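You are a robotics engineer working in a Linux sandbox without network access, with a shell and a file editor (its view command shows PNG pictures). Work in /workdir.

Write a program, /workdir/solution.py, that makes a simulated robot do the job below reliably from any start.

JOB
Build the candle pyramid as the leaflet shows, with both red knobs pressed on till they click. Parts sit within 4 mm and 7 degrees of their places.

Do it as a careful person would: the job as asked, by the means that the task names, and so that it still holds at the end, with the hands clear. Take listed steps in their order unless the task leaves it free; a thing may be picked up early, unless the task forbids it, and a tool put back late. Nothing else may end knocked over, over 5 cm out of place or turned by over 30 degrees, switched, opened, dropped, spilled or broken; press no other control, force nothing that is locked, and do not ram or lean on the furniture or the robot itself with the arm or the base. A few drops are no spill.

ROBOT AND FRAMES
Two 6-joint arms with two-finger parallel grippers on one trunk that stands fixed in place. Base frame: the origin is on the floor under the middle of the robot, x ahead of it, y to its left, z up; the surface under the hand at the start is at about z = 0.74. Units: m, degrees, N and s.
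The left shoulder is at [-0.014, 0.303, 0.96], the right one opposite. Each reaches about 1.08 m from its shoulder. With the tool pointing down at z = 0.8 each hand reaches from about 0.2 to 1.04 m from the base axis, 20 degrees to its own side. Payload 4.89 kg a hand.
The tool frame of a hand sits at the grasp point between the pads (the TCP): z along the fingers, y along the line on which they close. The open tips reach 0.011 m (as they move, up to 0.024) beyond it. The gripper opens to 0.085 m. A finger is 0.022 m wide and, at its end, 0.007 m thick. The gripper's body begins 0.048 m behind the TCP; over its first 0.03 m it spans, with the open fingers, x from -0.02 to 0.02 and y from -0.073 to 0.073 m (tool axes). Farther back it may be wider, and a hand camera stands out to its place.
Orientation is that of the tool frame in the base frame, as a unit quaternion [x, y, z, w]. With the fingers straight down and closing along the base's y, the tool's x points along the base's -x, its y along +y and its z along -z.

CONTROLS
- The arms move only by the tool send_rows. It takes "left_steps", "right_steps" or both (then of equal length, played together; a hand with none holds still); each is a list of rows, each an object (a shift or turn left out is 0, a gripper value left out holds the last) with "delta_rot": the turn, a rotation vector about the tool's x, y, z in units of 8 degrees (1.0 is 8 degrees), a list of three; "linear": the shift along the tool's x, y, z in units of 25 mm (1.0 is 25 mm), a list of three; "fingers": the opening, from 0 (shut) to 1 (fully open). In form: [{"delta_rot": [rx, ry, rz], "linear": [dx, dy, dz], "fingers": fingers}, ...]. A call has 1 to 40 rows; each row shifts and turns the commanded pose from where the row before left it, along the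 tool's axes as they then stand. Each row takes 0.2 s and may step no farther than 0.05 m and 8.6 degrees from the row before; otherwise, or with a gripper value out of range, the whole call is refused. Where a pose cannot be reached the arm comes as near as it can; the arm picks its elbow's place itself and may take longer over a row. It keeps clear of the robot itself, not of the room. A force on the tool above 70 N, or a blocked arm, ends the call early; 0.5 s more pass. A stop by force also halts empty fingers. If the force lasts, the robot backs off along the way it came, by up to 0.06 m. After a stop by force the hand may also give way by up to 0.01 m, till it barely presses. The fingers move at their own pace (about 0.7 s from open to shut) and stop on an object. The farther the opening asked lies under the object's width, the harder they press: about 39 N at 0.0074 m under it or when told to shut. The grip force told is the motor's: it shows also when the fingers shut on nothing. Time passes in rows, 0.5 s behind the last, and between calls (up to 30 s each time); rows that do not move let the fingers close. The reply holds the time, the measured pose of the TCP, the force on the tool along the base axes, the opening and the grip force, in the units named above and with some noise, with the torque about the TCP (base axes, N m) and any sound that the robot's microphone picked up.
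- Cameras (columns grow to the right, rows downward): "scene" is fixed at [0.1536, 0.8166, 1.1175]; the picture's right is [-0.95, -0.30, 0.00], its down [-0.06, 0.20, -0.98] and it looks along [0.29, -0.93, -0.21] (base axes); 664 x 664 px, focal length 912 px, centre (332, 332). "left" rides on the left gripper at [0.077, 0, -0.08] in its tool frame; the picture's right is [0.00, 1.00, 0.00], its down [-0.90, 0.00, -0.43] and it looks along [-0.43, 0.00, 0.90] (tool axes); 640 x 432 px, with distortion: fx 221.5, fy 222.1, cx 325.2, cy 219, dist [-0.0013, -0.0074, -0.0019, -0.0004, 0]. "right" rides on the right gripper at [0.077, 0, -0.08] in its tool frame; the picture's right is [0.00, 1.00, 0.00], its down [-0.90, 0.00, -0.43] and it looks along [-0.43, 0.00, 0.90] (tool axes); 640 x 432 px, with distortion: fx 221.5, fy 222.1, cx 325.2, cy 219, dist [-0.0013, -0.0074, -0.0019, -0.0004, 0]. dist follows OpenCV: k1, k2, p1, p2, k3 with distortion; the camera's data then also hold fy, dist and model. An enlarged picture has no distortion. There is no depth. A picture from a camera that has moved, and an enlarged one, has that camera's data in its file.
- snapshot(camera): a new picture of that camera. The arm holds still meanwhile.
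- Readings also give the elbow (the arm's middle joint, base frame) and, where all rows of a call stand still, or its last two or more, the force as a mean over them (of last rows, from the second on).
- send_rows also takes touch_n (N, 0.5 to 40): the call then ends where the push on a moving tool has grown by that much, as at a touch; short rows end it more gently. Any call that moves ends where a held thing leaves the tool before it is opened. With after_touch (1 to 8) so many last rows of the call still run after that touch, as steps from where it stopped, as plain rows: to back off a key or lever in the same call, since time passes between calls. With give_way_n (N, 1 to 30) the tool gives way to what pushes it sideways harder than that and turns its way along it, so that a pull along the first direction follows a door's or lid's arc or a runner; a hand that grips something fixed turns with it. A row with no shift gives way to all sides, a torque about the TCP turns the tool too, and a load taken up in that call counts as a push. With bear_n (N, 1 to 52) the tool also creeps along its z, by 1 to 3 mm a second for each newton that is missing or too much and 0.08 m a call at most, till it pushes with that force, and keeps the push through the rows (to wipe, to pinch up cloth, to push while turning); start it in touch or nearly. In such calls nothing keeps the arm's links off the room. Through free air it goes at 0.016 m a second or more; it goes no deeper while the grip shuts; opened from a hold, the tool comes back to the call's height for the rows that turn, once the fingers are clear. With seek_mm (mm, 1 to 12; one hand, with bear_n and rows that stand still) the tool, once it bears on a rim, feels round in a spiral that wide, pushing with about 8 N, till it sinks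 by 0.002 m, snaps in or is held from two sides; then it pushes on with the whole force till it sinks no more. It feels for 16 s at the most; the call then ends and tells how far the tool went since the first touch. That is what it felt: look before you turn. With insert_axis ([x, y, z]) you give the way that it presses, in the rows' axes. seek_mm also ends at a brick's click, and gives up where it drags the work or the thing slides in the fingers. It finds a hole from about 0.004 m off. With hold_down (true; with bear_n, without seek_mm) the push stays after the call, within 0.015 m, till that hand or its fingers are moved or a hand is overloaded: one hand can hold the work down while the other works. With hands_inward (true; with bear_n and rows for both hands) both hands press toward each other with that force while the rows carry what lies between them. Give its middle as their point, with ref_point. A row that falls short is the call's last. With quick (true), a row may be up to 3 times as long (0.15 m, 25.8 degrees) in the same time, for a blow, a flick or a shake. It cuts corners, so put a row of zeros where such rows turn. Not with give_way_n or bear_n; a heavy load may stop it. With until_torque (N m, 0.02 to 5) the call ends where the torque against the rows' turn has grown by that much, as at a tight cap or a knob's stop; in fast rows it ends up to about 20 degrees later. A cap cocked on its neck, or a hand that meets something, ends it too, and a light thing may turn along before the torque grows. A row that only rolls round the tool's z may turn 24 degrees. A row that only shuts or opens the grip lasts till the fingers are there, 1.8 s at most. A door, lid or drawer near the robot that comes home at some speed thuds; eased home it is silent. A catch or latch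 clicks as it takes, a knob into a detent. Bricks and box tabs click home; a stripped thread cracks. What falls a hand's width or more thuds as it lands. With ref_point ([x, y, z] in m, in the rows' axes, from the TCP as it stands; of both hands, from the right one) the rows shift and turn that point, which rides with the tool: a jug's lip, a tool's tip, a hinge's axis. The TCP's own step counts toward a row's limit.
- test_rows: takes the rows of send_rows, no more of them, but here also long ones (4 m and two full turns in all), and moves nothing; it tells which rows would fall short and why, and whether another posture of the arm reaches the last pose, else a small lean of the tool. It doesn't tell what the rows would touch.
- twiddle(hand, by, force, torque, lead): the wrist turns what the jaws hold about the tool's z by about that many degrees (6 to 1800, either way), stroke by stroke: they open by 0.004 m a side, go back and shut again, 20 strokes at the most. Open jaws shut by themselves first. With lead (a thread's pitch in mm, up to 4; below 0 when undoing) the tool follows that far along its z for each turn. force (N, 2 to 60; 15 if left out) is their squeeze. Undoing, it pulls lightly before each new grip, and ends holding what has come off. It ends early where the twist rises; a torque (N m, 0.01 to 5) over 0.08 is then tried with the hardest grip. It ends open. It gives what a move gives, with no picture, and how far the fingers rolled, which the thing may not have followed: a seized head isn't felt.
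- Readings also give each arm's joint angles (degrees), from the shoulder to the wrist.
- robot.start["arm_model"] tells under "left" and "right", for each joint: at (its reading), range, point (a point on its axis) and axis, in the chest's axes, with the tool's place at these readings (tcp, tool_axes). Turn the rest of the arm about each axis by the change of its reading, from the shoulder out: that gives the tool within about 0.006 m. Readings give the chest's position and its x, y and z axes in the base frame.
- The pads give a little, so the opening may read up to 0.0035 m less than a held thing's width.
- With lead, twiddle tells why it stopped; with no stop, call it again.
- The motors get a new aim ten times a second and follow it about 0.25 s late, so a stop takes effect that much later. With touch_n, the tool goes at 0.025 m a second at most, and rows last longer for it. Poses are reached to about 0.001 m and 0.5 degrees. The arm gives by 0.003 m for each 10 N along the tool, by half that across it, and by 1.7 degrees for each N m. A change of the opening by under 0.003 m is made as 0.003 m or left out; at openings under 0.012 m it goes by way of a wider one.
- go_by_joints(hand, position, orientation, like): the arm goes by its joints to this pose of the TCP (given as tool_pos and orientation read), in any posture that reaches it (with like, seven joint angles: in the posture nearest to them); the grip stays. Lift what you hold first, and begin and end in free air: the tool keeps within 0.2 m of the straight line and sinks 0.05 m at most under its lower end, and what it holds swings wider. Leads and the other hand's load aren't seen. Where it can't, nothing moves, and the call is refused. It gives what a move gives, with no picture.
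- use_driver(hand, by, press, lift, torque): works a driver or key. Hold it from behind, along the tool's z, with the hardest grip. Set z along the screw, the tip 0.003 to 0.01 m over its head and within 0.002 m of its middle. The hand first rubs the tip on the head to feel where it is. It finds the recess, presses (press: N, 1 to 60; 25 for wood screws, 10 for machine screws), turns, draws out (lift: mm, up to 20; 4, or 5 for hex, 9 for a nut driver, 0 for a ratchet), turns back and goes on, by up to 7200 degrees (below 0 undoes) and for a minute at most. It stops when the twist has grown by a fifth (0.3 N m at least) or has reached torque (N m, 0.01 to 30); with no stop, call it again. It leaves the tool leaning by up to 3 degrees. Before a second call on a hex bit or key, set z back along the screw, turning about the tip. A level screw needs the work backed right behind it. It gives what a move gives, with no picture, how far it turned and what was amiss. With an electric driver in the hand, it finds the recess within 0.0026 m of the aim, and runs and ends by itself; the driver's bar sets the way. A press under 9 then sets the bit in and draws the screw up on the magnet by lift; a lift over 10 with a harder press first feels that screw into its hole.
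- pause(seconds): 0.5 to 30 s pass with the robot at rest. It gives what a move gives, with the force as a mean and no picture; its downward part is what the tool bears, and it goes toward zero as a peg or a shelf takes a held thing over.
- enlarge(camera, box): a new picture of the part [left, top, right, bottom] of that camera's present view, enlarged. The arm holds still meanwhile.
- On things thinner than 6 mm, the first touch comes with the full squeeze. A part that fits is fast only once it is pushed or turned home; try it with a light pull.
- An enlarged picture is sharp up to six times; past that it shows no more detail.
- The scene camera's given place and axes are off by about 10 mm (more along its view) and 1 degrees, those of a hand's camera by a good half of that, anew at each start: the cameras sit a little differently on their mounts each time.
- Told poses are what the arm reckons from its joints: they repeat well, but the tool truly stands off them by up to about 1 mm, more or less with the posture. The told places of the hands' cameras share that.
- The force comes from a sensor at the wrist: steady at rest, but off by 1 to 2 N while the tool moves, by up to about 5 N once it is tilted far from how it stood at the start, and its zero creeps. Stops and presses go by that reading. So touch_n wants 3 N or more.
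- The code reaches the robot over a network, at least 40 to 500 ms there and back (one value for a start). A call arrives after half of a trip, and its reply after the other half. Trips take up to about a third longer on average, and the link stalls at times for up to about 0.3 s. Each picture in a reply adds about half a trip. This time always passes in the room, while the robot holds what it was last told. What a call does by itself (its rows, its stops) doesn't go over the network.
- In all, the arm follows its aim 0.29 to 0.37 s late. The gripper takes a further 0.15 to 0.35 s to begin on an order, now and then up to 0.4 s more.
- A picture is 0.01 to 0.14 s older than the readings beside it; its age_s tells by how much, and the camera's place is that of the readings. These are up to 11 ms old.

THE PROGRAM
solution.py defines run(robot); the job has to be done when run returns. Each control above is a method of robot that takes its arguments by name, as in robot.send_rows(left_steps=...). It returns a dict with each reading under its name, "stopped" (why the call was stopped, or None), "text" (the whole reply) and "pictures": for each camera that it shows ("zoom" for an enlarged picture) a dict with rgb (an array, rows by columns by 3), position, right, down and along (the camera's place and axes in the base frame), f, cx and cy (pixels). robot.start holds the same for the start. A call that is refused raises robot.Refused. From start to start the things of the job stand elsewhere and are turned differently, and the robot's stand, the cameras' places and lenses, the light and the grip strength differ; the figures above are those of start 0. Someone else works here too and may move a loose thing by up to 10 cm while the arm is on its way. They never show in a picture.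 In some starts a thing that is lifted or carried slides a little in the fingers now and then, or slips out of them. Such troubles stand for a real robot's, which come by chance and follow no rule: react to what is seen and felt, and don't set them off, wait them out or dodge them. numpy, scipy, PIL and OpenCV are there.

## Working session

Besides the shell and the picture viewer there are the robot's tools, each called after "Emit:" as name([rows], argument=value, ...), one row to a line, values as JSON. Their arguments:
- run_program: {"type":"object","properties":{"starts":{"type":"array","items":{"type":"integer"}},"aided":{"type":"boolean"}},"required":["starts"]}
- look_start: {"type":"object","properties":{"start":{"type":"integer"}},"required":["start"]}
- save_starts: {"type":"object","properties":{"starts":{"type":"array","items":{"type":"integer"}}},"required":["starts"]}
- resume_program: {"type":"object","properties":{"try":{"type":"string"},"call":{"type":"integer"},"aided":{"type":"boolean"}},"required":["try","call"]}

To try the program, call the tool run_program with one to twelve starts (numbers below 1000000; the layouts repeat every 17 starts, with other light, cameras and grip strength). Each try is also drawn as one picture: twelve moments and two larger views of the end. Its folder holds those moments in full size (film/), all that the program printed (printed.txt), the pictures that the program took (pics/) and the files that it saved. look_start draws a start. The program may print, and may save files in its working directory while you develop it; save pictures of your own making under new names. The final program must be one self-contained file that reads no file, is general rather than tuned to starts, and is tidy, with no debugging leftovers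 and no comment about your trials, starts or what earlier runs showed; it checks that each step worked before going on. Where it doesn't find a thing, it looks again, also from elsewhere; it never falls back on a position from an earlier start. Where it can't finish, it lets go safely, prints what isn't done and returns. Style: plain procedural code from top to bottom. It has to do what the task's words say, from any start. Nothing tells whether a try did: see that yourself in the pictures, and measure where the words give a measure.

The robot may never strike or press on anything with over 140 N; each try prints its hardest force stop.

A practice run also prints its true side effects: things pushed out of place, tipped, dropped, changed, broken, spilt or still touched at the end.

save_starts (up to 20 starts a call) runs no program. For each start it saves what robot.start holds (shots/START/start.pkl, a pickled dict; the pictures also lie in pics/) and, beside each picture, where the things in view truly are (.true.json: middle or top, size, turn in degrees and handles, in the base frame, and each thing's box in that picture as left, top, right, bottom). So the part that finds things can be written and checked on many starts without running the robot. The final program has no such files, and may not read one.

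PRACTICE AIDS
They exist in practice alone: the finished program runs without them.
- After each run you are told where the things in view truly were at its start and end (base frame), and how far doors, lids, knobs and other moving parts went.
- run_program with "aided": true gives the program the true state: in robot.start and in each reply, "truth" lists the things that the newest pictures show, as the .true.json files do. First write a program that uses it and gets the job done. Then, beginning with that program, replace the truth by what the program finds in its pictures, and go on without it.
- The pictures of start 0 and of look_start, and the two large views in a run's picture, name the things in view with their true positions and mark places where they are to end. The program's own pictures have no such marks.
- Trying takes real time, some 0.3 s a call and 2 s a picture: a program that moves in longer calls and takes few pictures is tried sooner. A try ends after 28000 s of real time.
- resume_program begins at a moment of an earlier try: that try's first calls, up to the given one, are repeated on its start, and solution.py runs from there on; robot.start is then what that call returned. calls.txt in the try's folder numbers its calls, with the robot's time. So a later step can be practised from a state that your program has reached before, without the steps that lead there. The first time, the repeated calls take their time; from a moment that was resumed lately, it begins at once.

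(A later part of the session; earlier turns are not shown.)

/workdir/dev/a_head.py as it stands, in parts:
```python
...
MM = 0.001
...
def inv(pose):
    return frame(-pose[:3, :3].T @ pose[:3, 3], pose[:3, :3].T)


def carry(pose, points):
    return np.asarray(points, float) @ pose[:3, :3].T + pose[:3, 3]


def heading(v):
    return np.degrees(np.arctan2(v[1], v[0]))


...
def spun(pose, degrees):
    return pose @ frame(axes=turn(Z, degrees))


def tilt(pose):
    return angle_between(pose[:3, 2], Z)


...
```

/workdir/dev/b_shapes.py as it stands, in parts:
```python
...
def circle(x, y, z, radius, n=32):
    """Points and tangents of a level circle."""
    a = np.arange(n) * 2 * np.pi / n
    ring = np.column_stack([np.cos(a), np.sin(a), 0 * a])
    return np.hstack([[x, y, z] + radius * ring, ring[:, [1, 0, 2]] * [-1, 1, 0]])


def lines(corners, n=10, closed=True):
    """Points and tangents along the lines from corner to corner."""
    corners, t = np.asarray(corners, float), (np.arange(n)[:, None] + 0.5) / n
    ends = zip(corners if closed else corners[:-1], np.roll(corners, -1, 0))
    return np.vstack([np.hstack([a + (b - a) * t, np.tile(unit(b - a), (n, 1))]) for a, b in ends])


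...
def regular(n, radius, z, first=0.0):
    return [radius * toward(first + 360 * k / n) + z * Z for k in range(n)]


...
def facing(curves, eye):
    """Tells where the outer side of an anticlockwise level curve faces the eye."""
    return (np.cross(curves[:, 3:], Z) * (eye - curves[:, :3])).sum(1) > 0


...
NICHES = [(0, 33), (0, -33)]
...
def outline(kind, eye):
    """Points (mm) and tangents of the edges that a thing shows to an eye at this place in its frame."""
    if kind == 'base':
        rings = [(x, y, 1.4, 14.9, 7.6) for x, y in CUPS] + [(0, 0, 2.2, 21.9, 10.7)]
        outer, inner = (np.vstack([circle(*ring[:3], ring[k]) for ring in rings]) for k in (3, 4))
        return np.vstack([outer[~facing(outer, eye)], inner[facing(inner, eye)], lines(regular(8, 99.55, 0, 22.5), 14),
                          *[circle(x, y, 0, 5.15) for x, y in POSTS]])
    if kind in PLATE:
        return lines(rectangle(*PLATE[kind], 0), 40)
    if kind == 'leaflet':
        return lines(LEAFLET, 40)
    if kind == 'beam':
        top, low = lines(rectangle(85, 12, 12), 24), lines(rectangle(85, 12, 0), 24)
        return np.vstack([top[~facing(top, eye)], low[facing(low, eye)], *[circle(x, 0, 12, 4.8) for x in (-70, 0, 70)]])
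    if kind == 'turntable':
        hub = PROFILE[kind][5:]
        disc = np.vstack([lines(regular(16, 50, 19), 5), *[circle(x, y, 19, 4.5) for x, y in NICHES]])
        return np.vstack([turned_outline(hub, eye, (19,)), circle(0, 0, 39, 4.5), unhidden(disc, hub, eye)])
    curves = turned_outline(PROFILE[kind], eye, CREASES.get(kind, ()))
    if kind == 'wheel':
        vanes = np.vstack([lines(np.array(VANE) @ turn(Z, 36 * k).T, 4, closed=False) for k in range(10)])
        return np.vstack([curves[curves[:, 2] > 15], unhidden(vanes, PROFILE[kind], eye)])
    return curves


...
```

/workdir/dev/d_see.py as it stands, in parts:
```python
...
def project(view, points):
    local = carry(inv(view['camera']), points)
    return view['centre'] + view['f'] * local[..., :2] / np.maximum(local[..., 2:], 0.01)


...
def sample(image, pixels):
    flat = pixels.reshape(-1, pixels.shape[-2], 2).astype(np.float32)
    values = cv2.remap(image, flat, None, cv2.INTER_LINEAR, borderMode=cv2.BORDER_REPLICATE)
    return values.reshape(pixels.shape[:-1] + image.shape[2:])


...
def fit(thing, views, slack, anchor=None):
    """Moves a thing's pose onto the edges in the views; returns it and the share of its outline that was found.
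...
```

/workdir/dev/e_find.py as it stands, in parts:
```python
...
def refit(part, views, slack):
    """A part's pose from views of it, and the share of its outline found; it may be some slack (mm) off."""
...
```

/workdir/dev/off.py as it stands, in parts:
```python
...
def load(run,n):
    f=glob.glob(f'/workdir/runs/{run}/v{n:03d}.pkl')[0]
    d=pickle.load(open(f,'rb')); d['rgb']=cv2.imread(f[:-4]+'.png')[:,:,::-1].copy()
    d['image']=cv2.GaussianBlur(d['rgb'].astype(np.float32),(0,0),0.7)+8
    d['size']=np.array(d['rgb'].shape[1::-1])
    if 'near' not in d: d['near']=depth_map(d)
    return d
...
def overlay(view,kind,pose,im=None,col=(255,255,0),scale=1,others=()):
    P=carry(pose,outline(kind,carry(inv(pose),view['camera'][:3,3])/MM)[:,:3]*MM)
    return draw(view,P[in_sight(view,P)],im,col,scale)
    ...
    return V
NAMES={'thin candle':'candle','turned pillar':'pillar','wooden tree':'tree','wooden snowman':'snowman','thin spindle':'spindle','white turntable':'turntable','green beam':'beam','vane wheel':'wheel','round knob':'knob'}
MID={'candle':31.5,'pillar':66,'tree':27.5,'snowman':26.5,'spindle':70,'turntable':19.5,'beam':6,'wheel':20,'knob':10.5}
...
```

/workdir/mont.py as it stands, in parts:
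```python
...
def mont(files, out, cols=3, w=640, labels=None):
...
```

View /workdir/runs/012_start7/film.png

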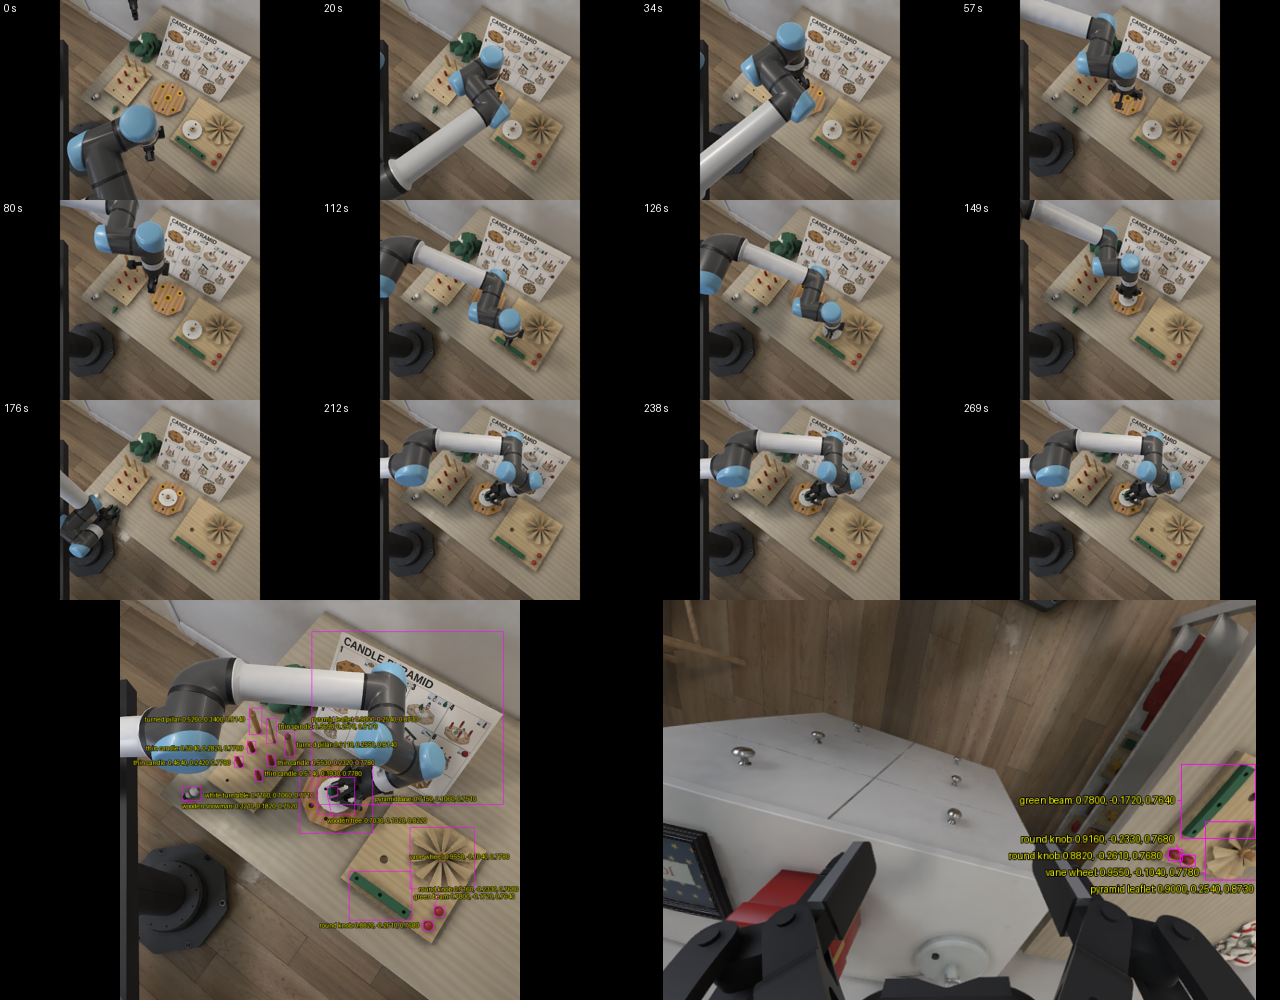

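```bash
cd /workdir; cat runs/012_start7/calls.txt | sed -n 60,110p | cut -c1-220; cat runs/012_start7/printed.txt | head; ls runs/012_start7/film
```

```text
60 133.5 s enlarge
61 136.0 s send_rows
62 136.3 s enlarge
63 138.6 s send_rows
64 138.9 s enlarge
65 140.4 s send_rows
66 142.0 s send_rows
67 143.5 s send_rows
68 145.1 s send_rows
69 146.6 s send_rows
70 149.2 s send_rows
71 150.9 s send_rows
72 152.7 s send_rows
73 154.5 s send_rows
74 154.8 s enlarge
75 156.8 s send_rows
76 157.1 s enlarge
77 159.9 s send_rows
78 163.3 s send_rows
79 163.7 s enlarge
80 165.6 s send_rows
81 165.9 s enlarge
82 168.2 s send_rows
83 170.9 s send_rows
84 172.5 s send_rows
85 174.0 s send_rows
86 175.7 s send_rows
87 177.3 s send_rows
88 179.0 s send_rows
89 181.0 s send_rows
90 186.2 s send_rows
91 188.1 s send_rows
92 188.4 s enlarge
93 190.6 s send_rows
94 190.9 s enlarge
95 193.8 s send_rows
96 194.1 s enlarge
97 200.4 s send_rows
98 202.3 s send_rows
99 203.5 s send_rows
100 205.2 s send_rows
101 206.4 s send_rows
102 208.0 s send_rows
103 209.1 s send_rows
104 210.5 s send_rows
105 212.5 s send_rows
106 213.6 s send_rows
107 215.2 s send_rows
108 216.3 s send_rows
109 217.9 s send_rows
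110 219.0 s send_rows
the tree does not go in
00_0s.png
01_20s.png
02_34s.png
03_57s.png
04_80s.png
05_112s.png
06_126s.png
07_149s.png
08_176s.png
09_212s.png
10_238s.png
11_269s.png
```

```bash
cd /workdir/dev; cat > t12.py <<'E'
from off import *
for n in (28,30,32,34):
    v=load('012_start7',n)
    for p in v['parts']:
        if p['kind']=='turntable': print(n,p['pose'][:3,3],heading(p['pose'][:3,0]), heading(v['world']['base'][:3,0]))
ims=[]
for n,m in ((23,25),(24,25),(27,28),(28,30),(29,30),(32,34),(33,34),(30,32),(31,32),(34,34)):
    v=load('012_start7',n); w=load('012_start7',m)
    k=v['thing']['kind']
    pose=v['thing']['pose'] if n in (23,24,27,30,31,34) else [p for p in w['parts'] if p['kind']==k][0]['pose']
    im=overlay(v,k,pose); cv2.putText(im,str(n),(5,25),0,.8,(0,255,255),2); cv2.imwrite(f'/workdir/v/o{n}.png',im); ims.append(f'/workdir/v/o{n}.png')
mont('/workdir/v/m.png',4,480,ims)
E
cat ../mont.py; python3 t12.py
```

```text
import sys, cv2, numpy as np
def mont(files, out, cols=3, w=640, labels=None):
    ims=[]
    for i,f in enumerate(files):
        im=cv2.imread(f) if isinstance(f,str) else f
        h=int(im.shape[0]*w/im.shape[1]); im=cv2.resize(im,(w,h),interpolation=cv2.INTER_AREA if w<im.shape[1] else cv2.INTER_CUBIC)
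        lab = labels[i] if labels else (f[-40:] if isinstance(f,str) else str(i))
        cv2.putText(im,lab,(4,14),0,0.45,(0,255,255),1)
        ims.append(im)
    H=max(i.shape[0] for i in ims)
    ims=[cv2.copyMakeBorder(i,0,H-i.shape[0],0,0,0) for i in ims]
    while len(ims)%cols: ims.append(np.zeros_like(ims[0]))
    cv2.imwrite(out,np.vstack([np.hstack(ims[i:i+cols]) for i in range(0,len(ims),cols)]))
if __name__=='__main__':
    mont(sys.argv[4:],sys.argv[1],int(sys.argv[2]),int(sys.argv[3]))
28 [0.7154 0.1061 0.7518] -106.89938949178722 58.10061050821279
30 [0.7152 0.107  0.7516] 50.18223732059247 58.10061050821279
32 [0.7152 0.107  0.7516] 50.18223732059247 58.10061050821279
34 [0.716  0.1063 0.7513] -130.21432497221036 58.10061050821279Traceback (most recent call last):
  File "/workdir/dev/t12.py", line 12, in <module>
    mont('/workdir/v/m.png',4,480,ims)
    ~~~~^^^^^^^^^^^^^^^^^^^^^^^^^^^^^^
  File "/workdir/mont.py", line 6, in mont
    h=int(im.shape[0]*w/im.shape[1]); im=cv2.resize(im,(w,h),interpolation=cv2.INTER_AREA if w<im.shape[1] else cv2.INTER_CUBIC)
          ^^^^^^^^
AttributeError: 'NoneType' object has no attribute 'shape'
```

```bash
cd /workdir/dev; sed -i "s#mont('/workdir/v/m.png',4,480,ims)#mont(ims,'/workdir/v/m.png',4,480)#" t12.py; python3 t12.py >/dev/null
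```

```text
(no output)
```

View /workdir/v/m.png

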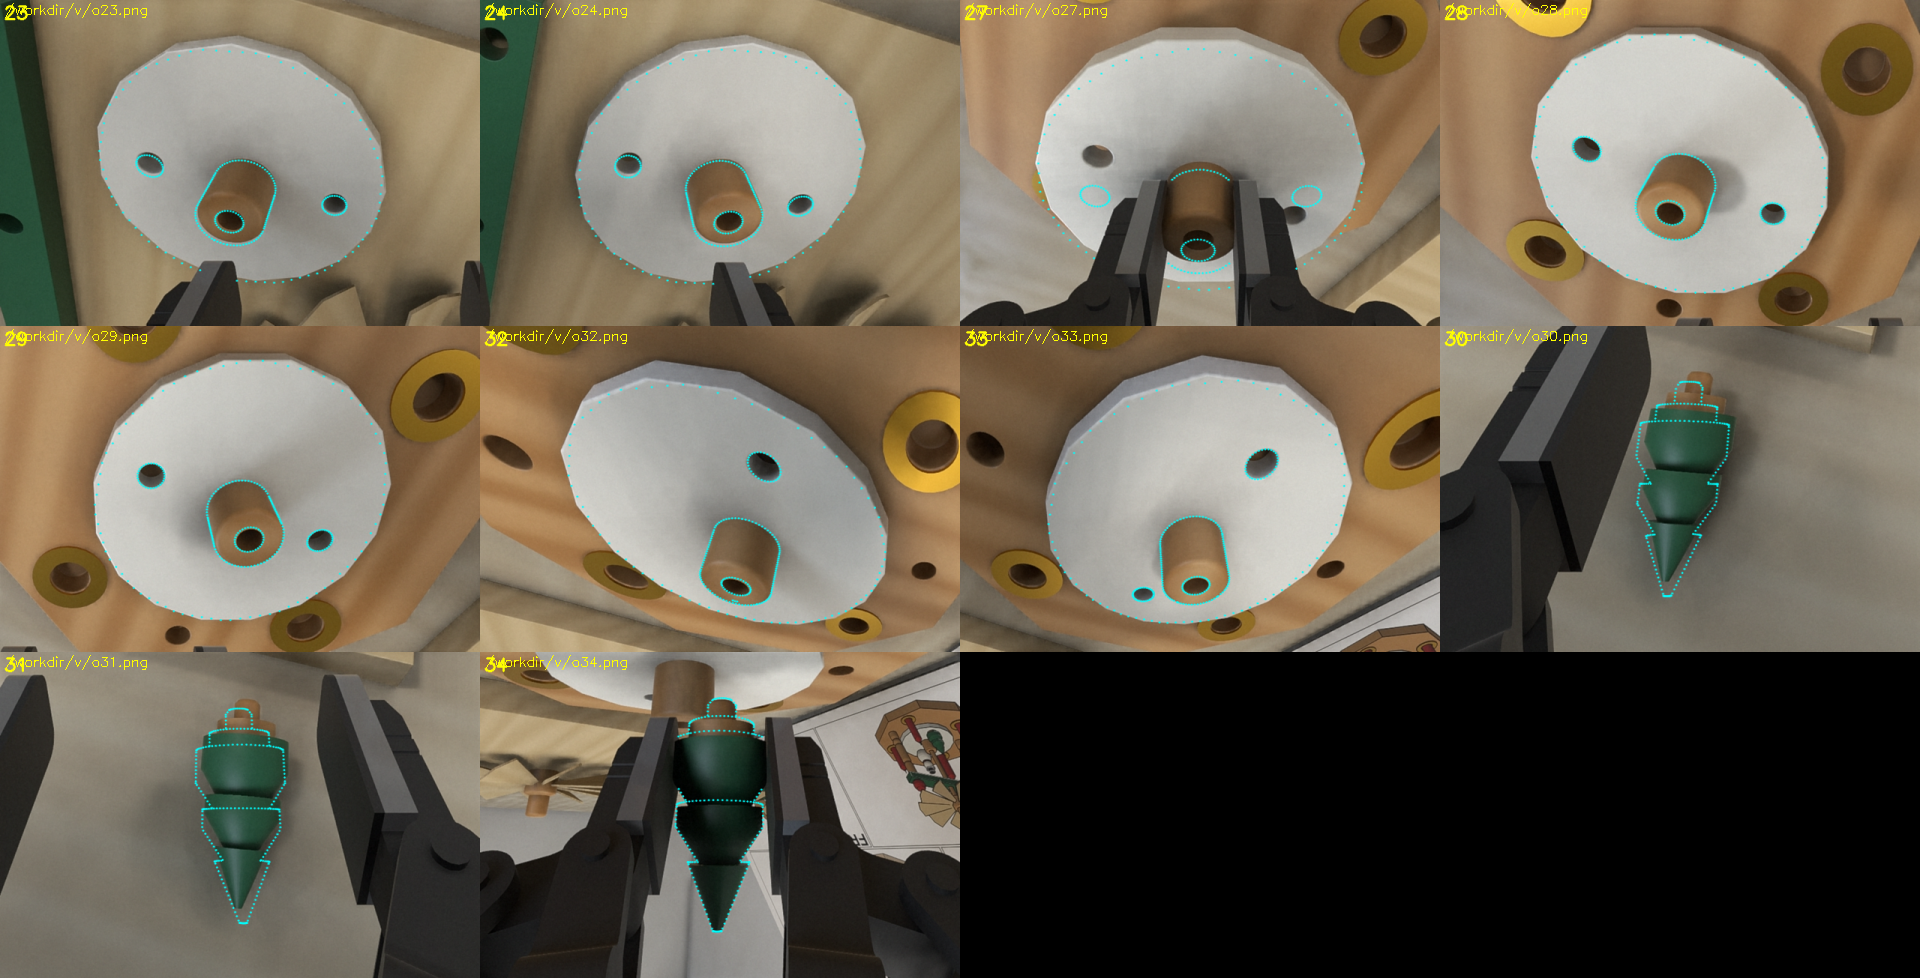

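```bash
cd /workdir/dev; cat > t13.py <<'E'
from off import *
# rectified top view of turntable at z=19
ims=[]
for ns in ((23,24),(28,29),(32,33)):
    V=[load('012_start7',n) for n in ns]
    th=V[0]['thing']; 
    pose,share=refit(th,V,2)
    print(ns,share,pose[:3,3],heading(pose[:3,0]),tilt(pose), heading(th['pose'][:3,0]))
    for v in V:
        g=np.stack(np.meshgrid(np.linspace(-60,60,720),np.linspace(60,-60,720)),-1); P=carry(pose,np.dstack([g,np.full((720,720),19.)])*MM)
        im=sample(v['rgb'][:,:,::-1].copy(),project(v,P))
        for p in regular(16,50,0): cv2.circle(im,(int(360+6*p[0]),int(360-6*p[1])),2,(0,0,255),-1)
        for y in (33,-33): cv2.circle(im,(360,360+6*y),27,(0,0,255),1)
        ims.append(im)
mont(ims,'/workdir/v/m.png',3,640)
E
python3 t13.py
```

```text
(23, 24) 0.601407504304792 [ 0.8107 -0.0847  0.7475] 135.6214796133997 1.1517602162118414 136.06774430546764
(28, 29) 0.5022371867314266 [0.7152 0.107  0.7516] 50.18223732059247 0.5189503485237535 -106.89938949178722
(32, 33) 0.5526311163650267 [0.716  0.1063 0.7512] -130.21420295235194 0.5626652154437172 50.18223732059247
```

View /workdir/v/m.png

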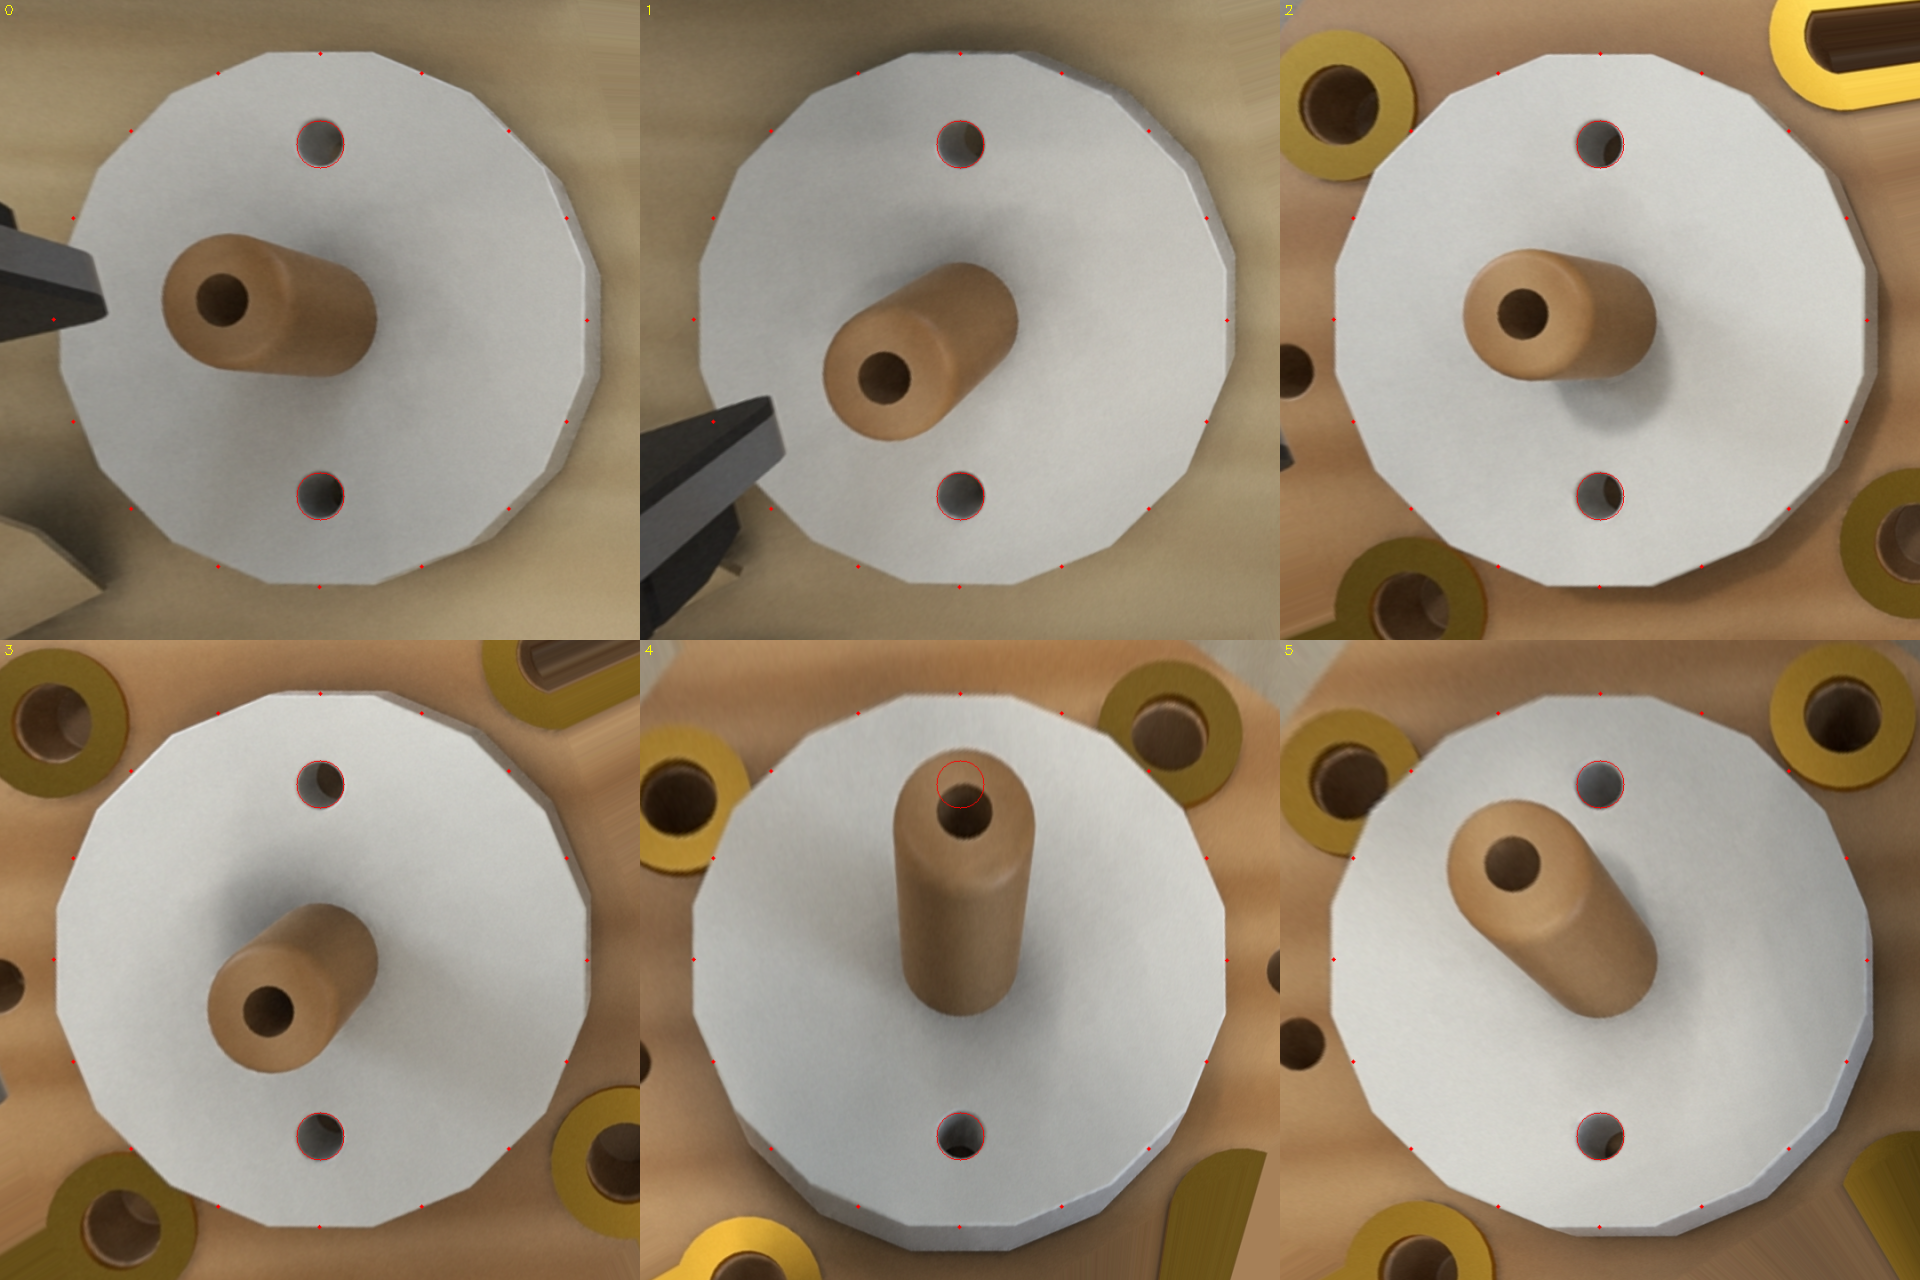

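```bash
cd /workdir/dev; python3 - <<'E'
s=open('b_shapes.py').read()
s=s.replace("""        disc = np.vstack([lines(regular(16, 50, 19), 5), *[circle(x, y, 19, 4.5) for x, y in NICHES]])
""","""        top, low = (lines(regular(16, TR[0], z, 11.25), 5) for z in (19, TR[1]))
        disc = np.vstack([top[~facing(top, eye)], low[facing(low, eye)], *[circle(x, y, 19, TR[2]) for x, y in NICHES]])
""").replace("PEG = [","TR = [50.9, 10, 4.5]\nPEG = [",1)
open('b_shapes.py','w').write(s)
E
cat > t14.py <<'E'
from off import *
S=[]
for ns in ((23,24),(28,29),(32,33)):
    V=[load('012_start7',n) for n in ns]
    th=dict(V[0]['thing']); th['pose']=refit(th,V,2)[0]; S.append((th,V))
def ev():
    r=[fit(th,V,(1,1,1,1,1,1)) for th,V in S]
    return np.array([x[1] for x in r]), [(x[0][:3,3]*1000).round(2) for x in r], [round(tilt(x[0]),2) for x in r]
for i,vals in ((0,(50.2,50.4,50.6,50.8,51,51.2)),(1,(9,10,11,12)),(2,(4.3,4.4,4.5,4.6))):
    best=[]
    for x in vals:
        TR[i]=x; e=ev(); print(i,x,*e); best.append((e[0].sum(),x))
    TR[i]=max(best)[1]
print(TR)
v=load('012_start7',27); th=v['thing']
for a in (-15,-7,-23):
    p,s=fit(dict(th,pose=spun(th['pose'],a)),[v],(1,1,1,1,1,4)); d=inv(th['pose'])@p
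    print(a,s,d[:3,3]/MM,Rotation.from_matrix(d[:3,:3]).as_rotvec(degrees=True))
print(heading(th['pose'][:3,0]), heading(v['world']['base'][:3,0]))
E
python3 t14.py
```

```text
0 50.2 [0.6624 0.5803 0.6552] [array([810.65, -84.68, 747.48]), array([715.07, 106.9 , 751.75]), array([716.4 , 106.55, 751.27])] [np.float64(0.76), np.float64(0.92), np.float64(0.77)]
0 50.4 [0.6918 0.568  0.676 ] [array([810.56, -84.69, 747.48]), array([715.28, 107.25, 752.18]), array([716.34, 106.54, 751.26])] [np.float64(0.59), np.float64(0.78), np.float64(0.64)]
0 50.6 [0.7219 0.6727 0.7088] [array([810.46, -84.68, 747.47]), array([715.52, 107.29, 752.49]), array([716.27, 106.54, 751.28])] [np.float64(0.45), np.float64(0.42), np.float64(0.47)]
0 50.8 [0.7344 0.7477 0.7453] [array([810.18, -84.52, 747.82]), array([715.44, 107.15, 752.18]), array([716.2 , 106.53, 751.28])] [np.float64(0.21), np.float64(0.45), np.float64(0.32)]
0 51 [0.7899 0.7268 0.8121] [array([810.24, -84.57, 747.5 ]), array([715.39, 107.  , 751.82]), array([716.04, 106.51, 751.3 ])] [np.float64(0.13), np.float64(0.47), np.float64(0.18)]
0 51.2 [0.7192 0.7075 0.8038] [array([810.31, -84.62, 747.34]), array([715.32, 106.94, 751.45]), array([716.13, 106.48, 751.17])] [np.float64(0.13), np.float64(0.22), np.float64(0.15)]
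1 9 [0.7899 0.7174 0.81  ] [array([810.24, -84.57, 747.5 ]), array([715.39, 107.  , 751.79]), array([716.04, 106.51, 751.3 ])] [np.float64(0.13), np.float64(0.4), np.float64(0.17)]
1 10 [0.7899 0.7268 0.8121] [array([810.24, -84.57, 747.5 ]), array([715.39, 107.  , 751.82]), array([716.04, 106.51, 751.3 ])] [np.float64(0.13), np.float64(0.47), np.float64(0.18)]
1 11 [0.8055 0.759  0.7973] [array([810.24, -84.57, 747.5 ]), array([715.38, 107.  , 751.76]), array([715.92, 106.55, 751.36])] [np.float64(0.12), np.float64(0.34), np.float64(0.3)]
1 12 [0.7236 0.7842 0.7387] [array([810.07, -84.54, 747.57]), array([715.41, 107.06, 751.73]), array([716.03, 106.51, 751.31])] [np.float64(0.16), np.float64(0.36), np.float64(0.17)]
2 4.3 [0.84   0.8076 0.8549] [array([810.21, -84.57, 747.53]), array([715.4 , 107.02, 751.77]), array([715.94, 106.56, 751.34])] [np.float64(0.08), np.float64(0.31), np.float64(0.21)]
2 4.4 [0.8545 0.8112 0.8441] [array([810.22, -84.56, 747.52]), array([715.38, 107.01, 751.75]), array([715.92, 106.56, 751.35])] [np.float64(0.11), np.float64(0.31), np.float64(0.24)]
2 4.5 [0.8055 0.759  0.7973] [array([810.24, -84.57, 747.5 ]), array([715.38, 107.  , 751.76]), array([715.92, 106.55, 751.36])] [np.float64(0.12), np.float64(0.34), np.float64(0.3)]
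2 4.6 [0.7387 0.6835 0.7512] [array([810.24, -84.58, 747.49]), array([715.38, 106.99, 751.73]), array([715.92, 106.55, 751.36])] [np.float64(0.13), np.float64(0.32), np.float64(0.23)]
[51, 11, 4.4]
-15 0.7810945273631841 [-1.0249 -0.0724 -2.8631] [  0.1258   0.1747 -22.4494]
-7 0.5119249200155525 [-0.9444 -0.0933 -3.0331] [-0.2325  0.1264 -0.5097]
-23 0.812807881773399 [-1.0184 -0.089  -2.8945] [  0.012    0.2009 -22.6256]
-106.62270420307999 58.10061050821279
```

```bash
cd /workdir; ls; ls v | head -80; ls start0 start0/pics; cat shots/0/pics/000_scene.true.json | head -c 2500
```

```text
__pycache__
dev
mont.py
pics
runs
shots
solution.py
start0
v
a.png
b.png
c.png
m.png
o23.png
o24.png
o27.png
o28.png
o29.png
o30.png
o31.png
o32.png
o33.png
o34.png
world0.pkl
world1.pkl
world10.pkl
world11.pkl
world12.pkl
world13.pkl
world14.pkl
world15.pkl
world16.pkl
world2.pkl
world3.pkl
world4.pkl
world5.pkl
world6.pkl
world7.pkl
world8.pkl
world9.pkl
start0:
pics

start0/pics:
000_left.json
000_left.png
000_right.json
000_right.png
000_scene.json
000_scene.png
{"time_s": 0.0, "things": [{"name": "pyramid base", "centre": [0.518, -0.315, 0.751], "size": [0.184, 0.184, 0.022], "yaw": 41.0, "tilt": 0, "foot_top_z": [0.74, 0.762], "box": [254, 390, 394, 446]}, {"name": "thin candle", "centre": [0.442, -0.045, 0.778], "size": [0.014, 0.014, 0.063], "yaw": -90.0, "tilt": 0, "foot_top_z": [0.747, 0.81], "box": [304, 437, 318, 492]}, {"name": "thin candle", "centre": [0.442, -0.115, 0.778], "size": [0.014, 0.014, 0.063], "yaw": -90.0, "tilt": 0, "foot_top_z": [0.747, 0.81], "box": [325, 418, 338, 469]}, {"name": "thin candle", "centre": [0.498, -0.045, 0.778], "size": [0.014, 0.014, 0.063], "yaw": -90.0, "tilt": 0, "foot_top_z": [0.747, 0.81], "box": [256, 431, 269, 484]}, {"name": "thin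 candle", "centre": [0.498, -0.115, 0.778], "size": [0.014, 0.014, 0.063], "yaw": -90.0, "tilt": 0, "foot_top_z": [0.747, 0.81], "box": [279, 413, 291, 463]}, {"name": "turned pillar", "centre": [0.555, -0.02, 0.814], "size": [0.018, 0.018, 0.132], "yaw": -90.0, "tilt": 0, "foot_top_z": [0.748, 0.88], "box": [195, 373, 213, 486]}, {"name": "turned pillar", "centre": [0.555, -0.14, 0.814], "size": [0.018, 0.018, 0.132], "yaw": -90.0, "tilt": 0, "foot_top_z": [0.748, 0.88], "box": [240, 349, 255, 450]}, {"name": "wooden tree", "centre": [0.302, -0.012, 0.752], "size": [0.026, 0.026, 0.055], "yaw": 87.0, "tilt": 99, "foot_top_z": [0.733, 0.771], "box": [406, 508, 460, 538]}, {"name": "wooden snowman", "centre": [0.652, -0.155, 0.751], "size": [0.025, 0.025, 0.053], "yaw": 86.0, "tilt": 99, "foot_top_z": [0.732, 0.77], "box": [159, 429, 195, 450]}, {"name": "thin spindle", "centre": [0.555, -0.08, 0.817], "size": [0.008, 0.008, 0.14], "yaw": -90.0, "tilt": 0, "foot_top_z": [0.747, 0.887], "box": [223, 354, 231, 466]}, {"name": "white turntable", "centre": [0.435, -0.535, 0.767], "size": [0.1, 0.1, 0.039], "yaw": -90.0, "tilt": 0, "foot_top_z": [0.748, 0.787], "box": [384, 359, 449, 387]}, {"name": "green beam", "centre": [0.352, -0.575, 0.764], "size": [0.17, 0.024, 0.012], "yaw": -90.0, "tilt": 0, "foot_top_z": [0.758, 0.77], "box": [456, 358, 489, 392]}, {"name": "vane wheel", "centre": [0.531, -0.691, 0.778], "size": [0.164, 0.156, 0.04], "yaw": 93.0, "tilt": 0, "foot_top_z": [0.758, 0.798], "box": [335, 328, 428, 360]}, {"name": "round knob", "centre": [0.395, -0.618, 0.768], "size": [0.024, 0.024, 0.021], "yaw": 126.0, "tilt": 0, "foot_top_z": [0.758, 0.779], "box": [444, 356, 459, 370]}, {"name": "round knob", "centre": [0.345, -0.697,
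```

```bash
cd /workdir/dev; cat > t15.py <<'E'
from off import *
import os
# best rectified view of the leaflet from the runs so far
best=[]
for d in sorted(glob.glob('/workdir/runs/00[1-8]*')):
    fs=glob.glob(d+'/pics/*zoom*.png')
    print(d,len(fs))
E
python3 t15.py; ls /workdir/pics | head
```

```text
/workdir/runs/002_start0 9
/workdir/runs/003_start7 15
/workdir/runs/005_start1 8
/workdir/runs/006_start13 37
/workdir/runs/007_start1 18
/workdir/runs/007_start18 18
/workdir/runs/008_start0 21
/workdir/runs/008_start2 22
```

View /workdir/start0/pics/000_scene.png

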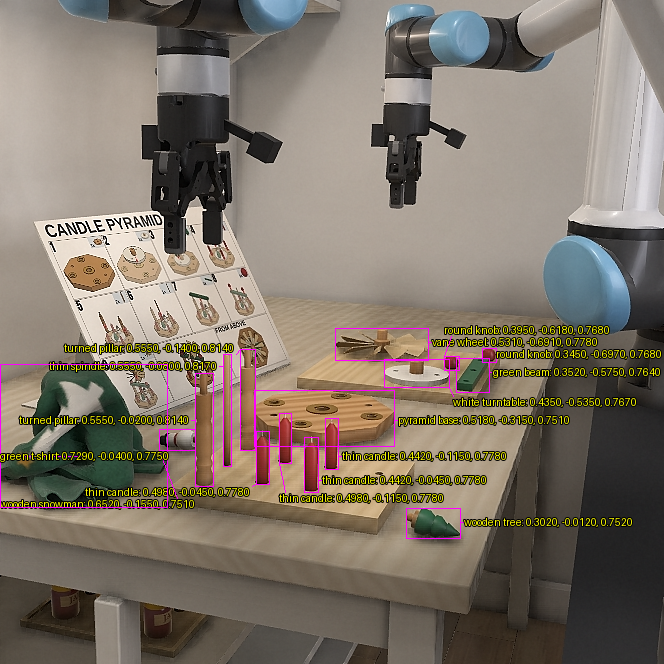

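```bash
cd /workdir; python3 mont.py v/m.png 5 380 $(ls runs/002_start0/pics/*zoom*.png runs/003_start7/pics/*zoom*.png | head -20)
```

```text
(no output)
```

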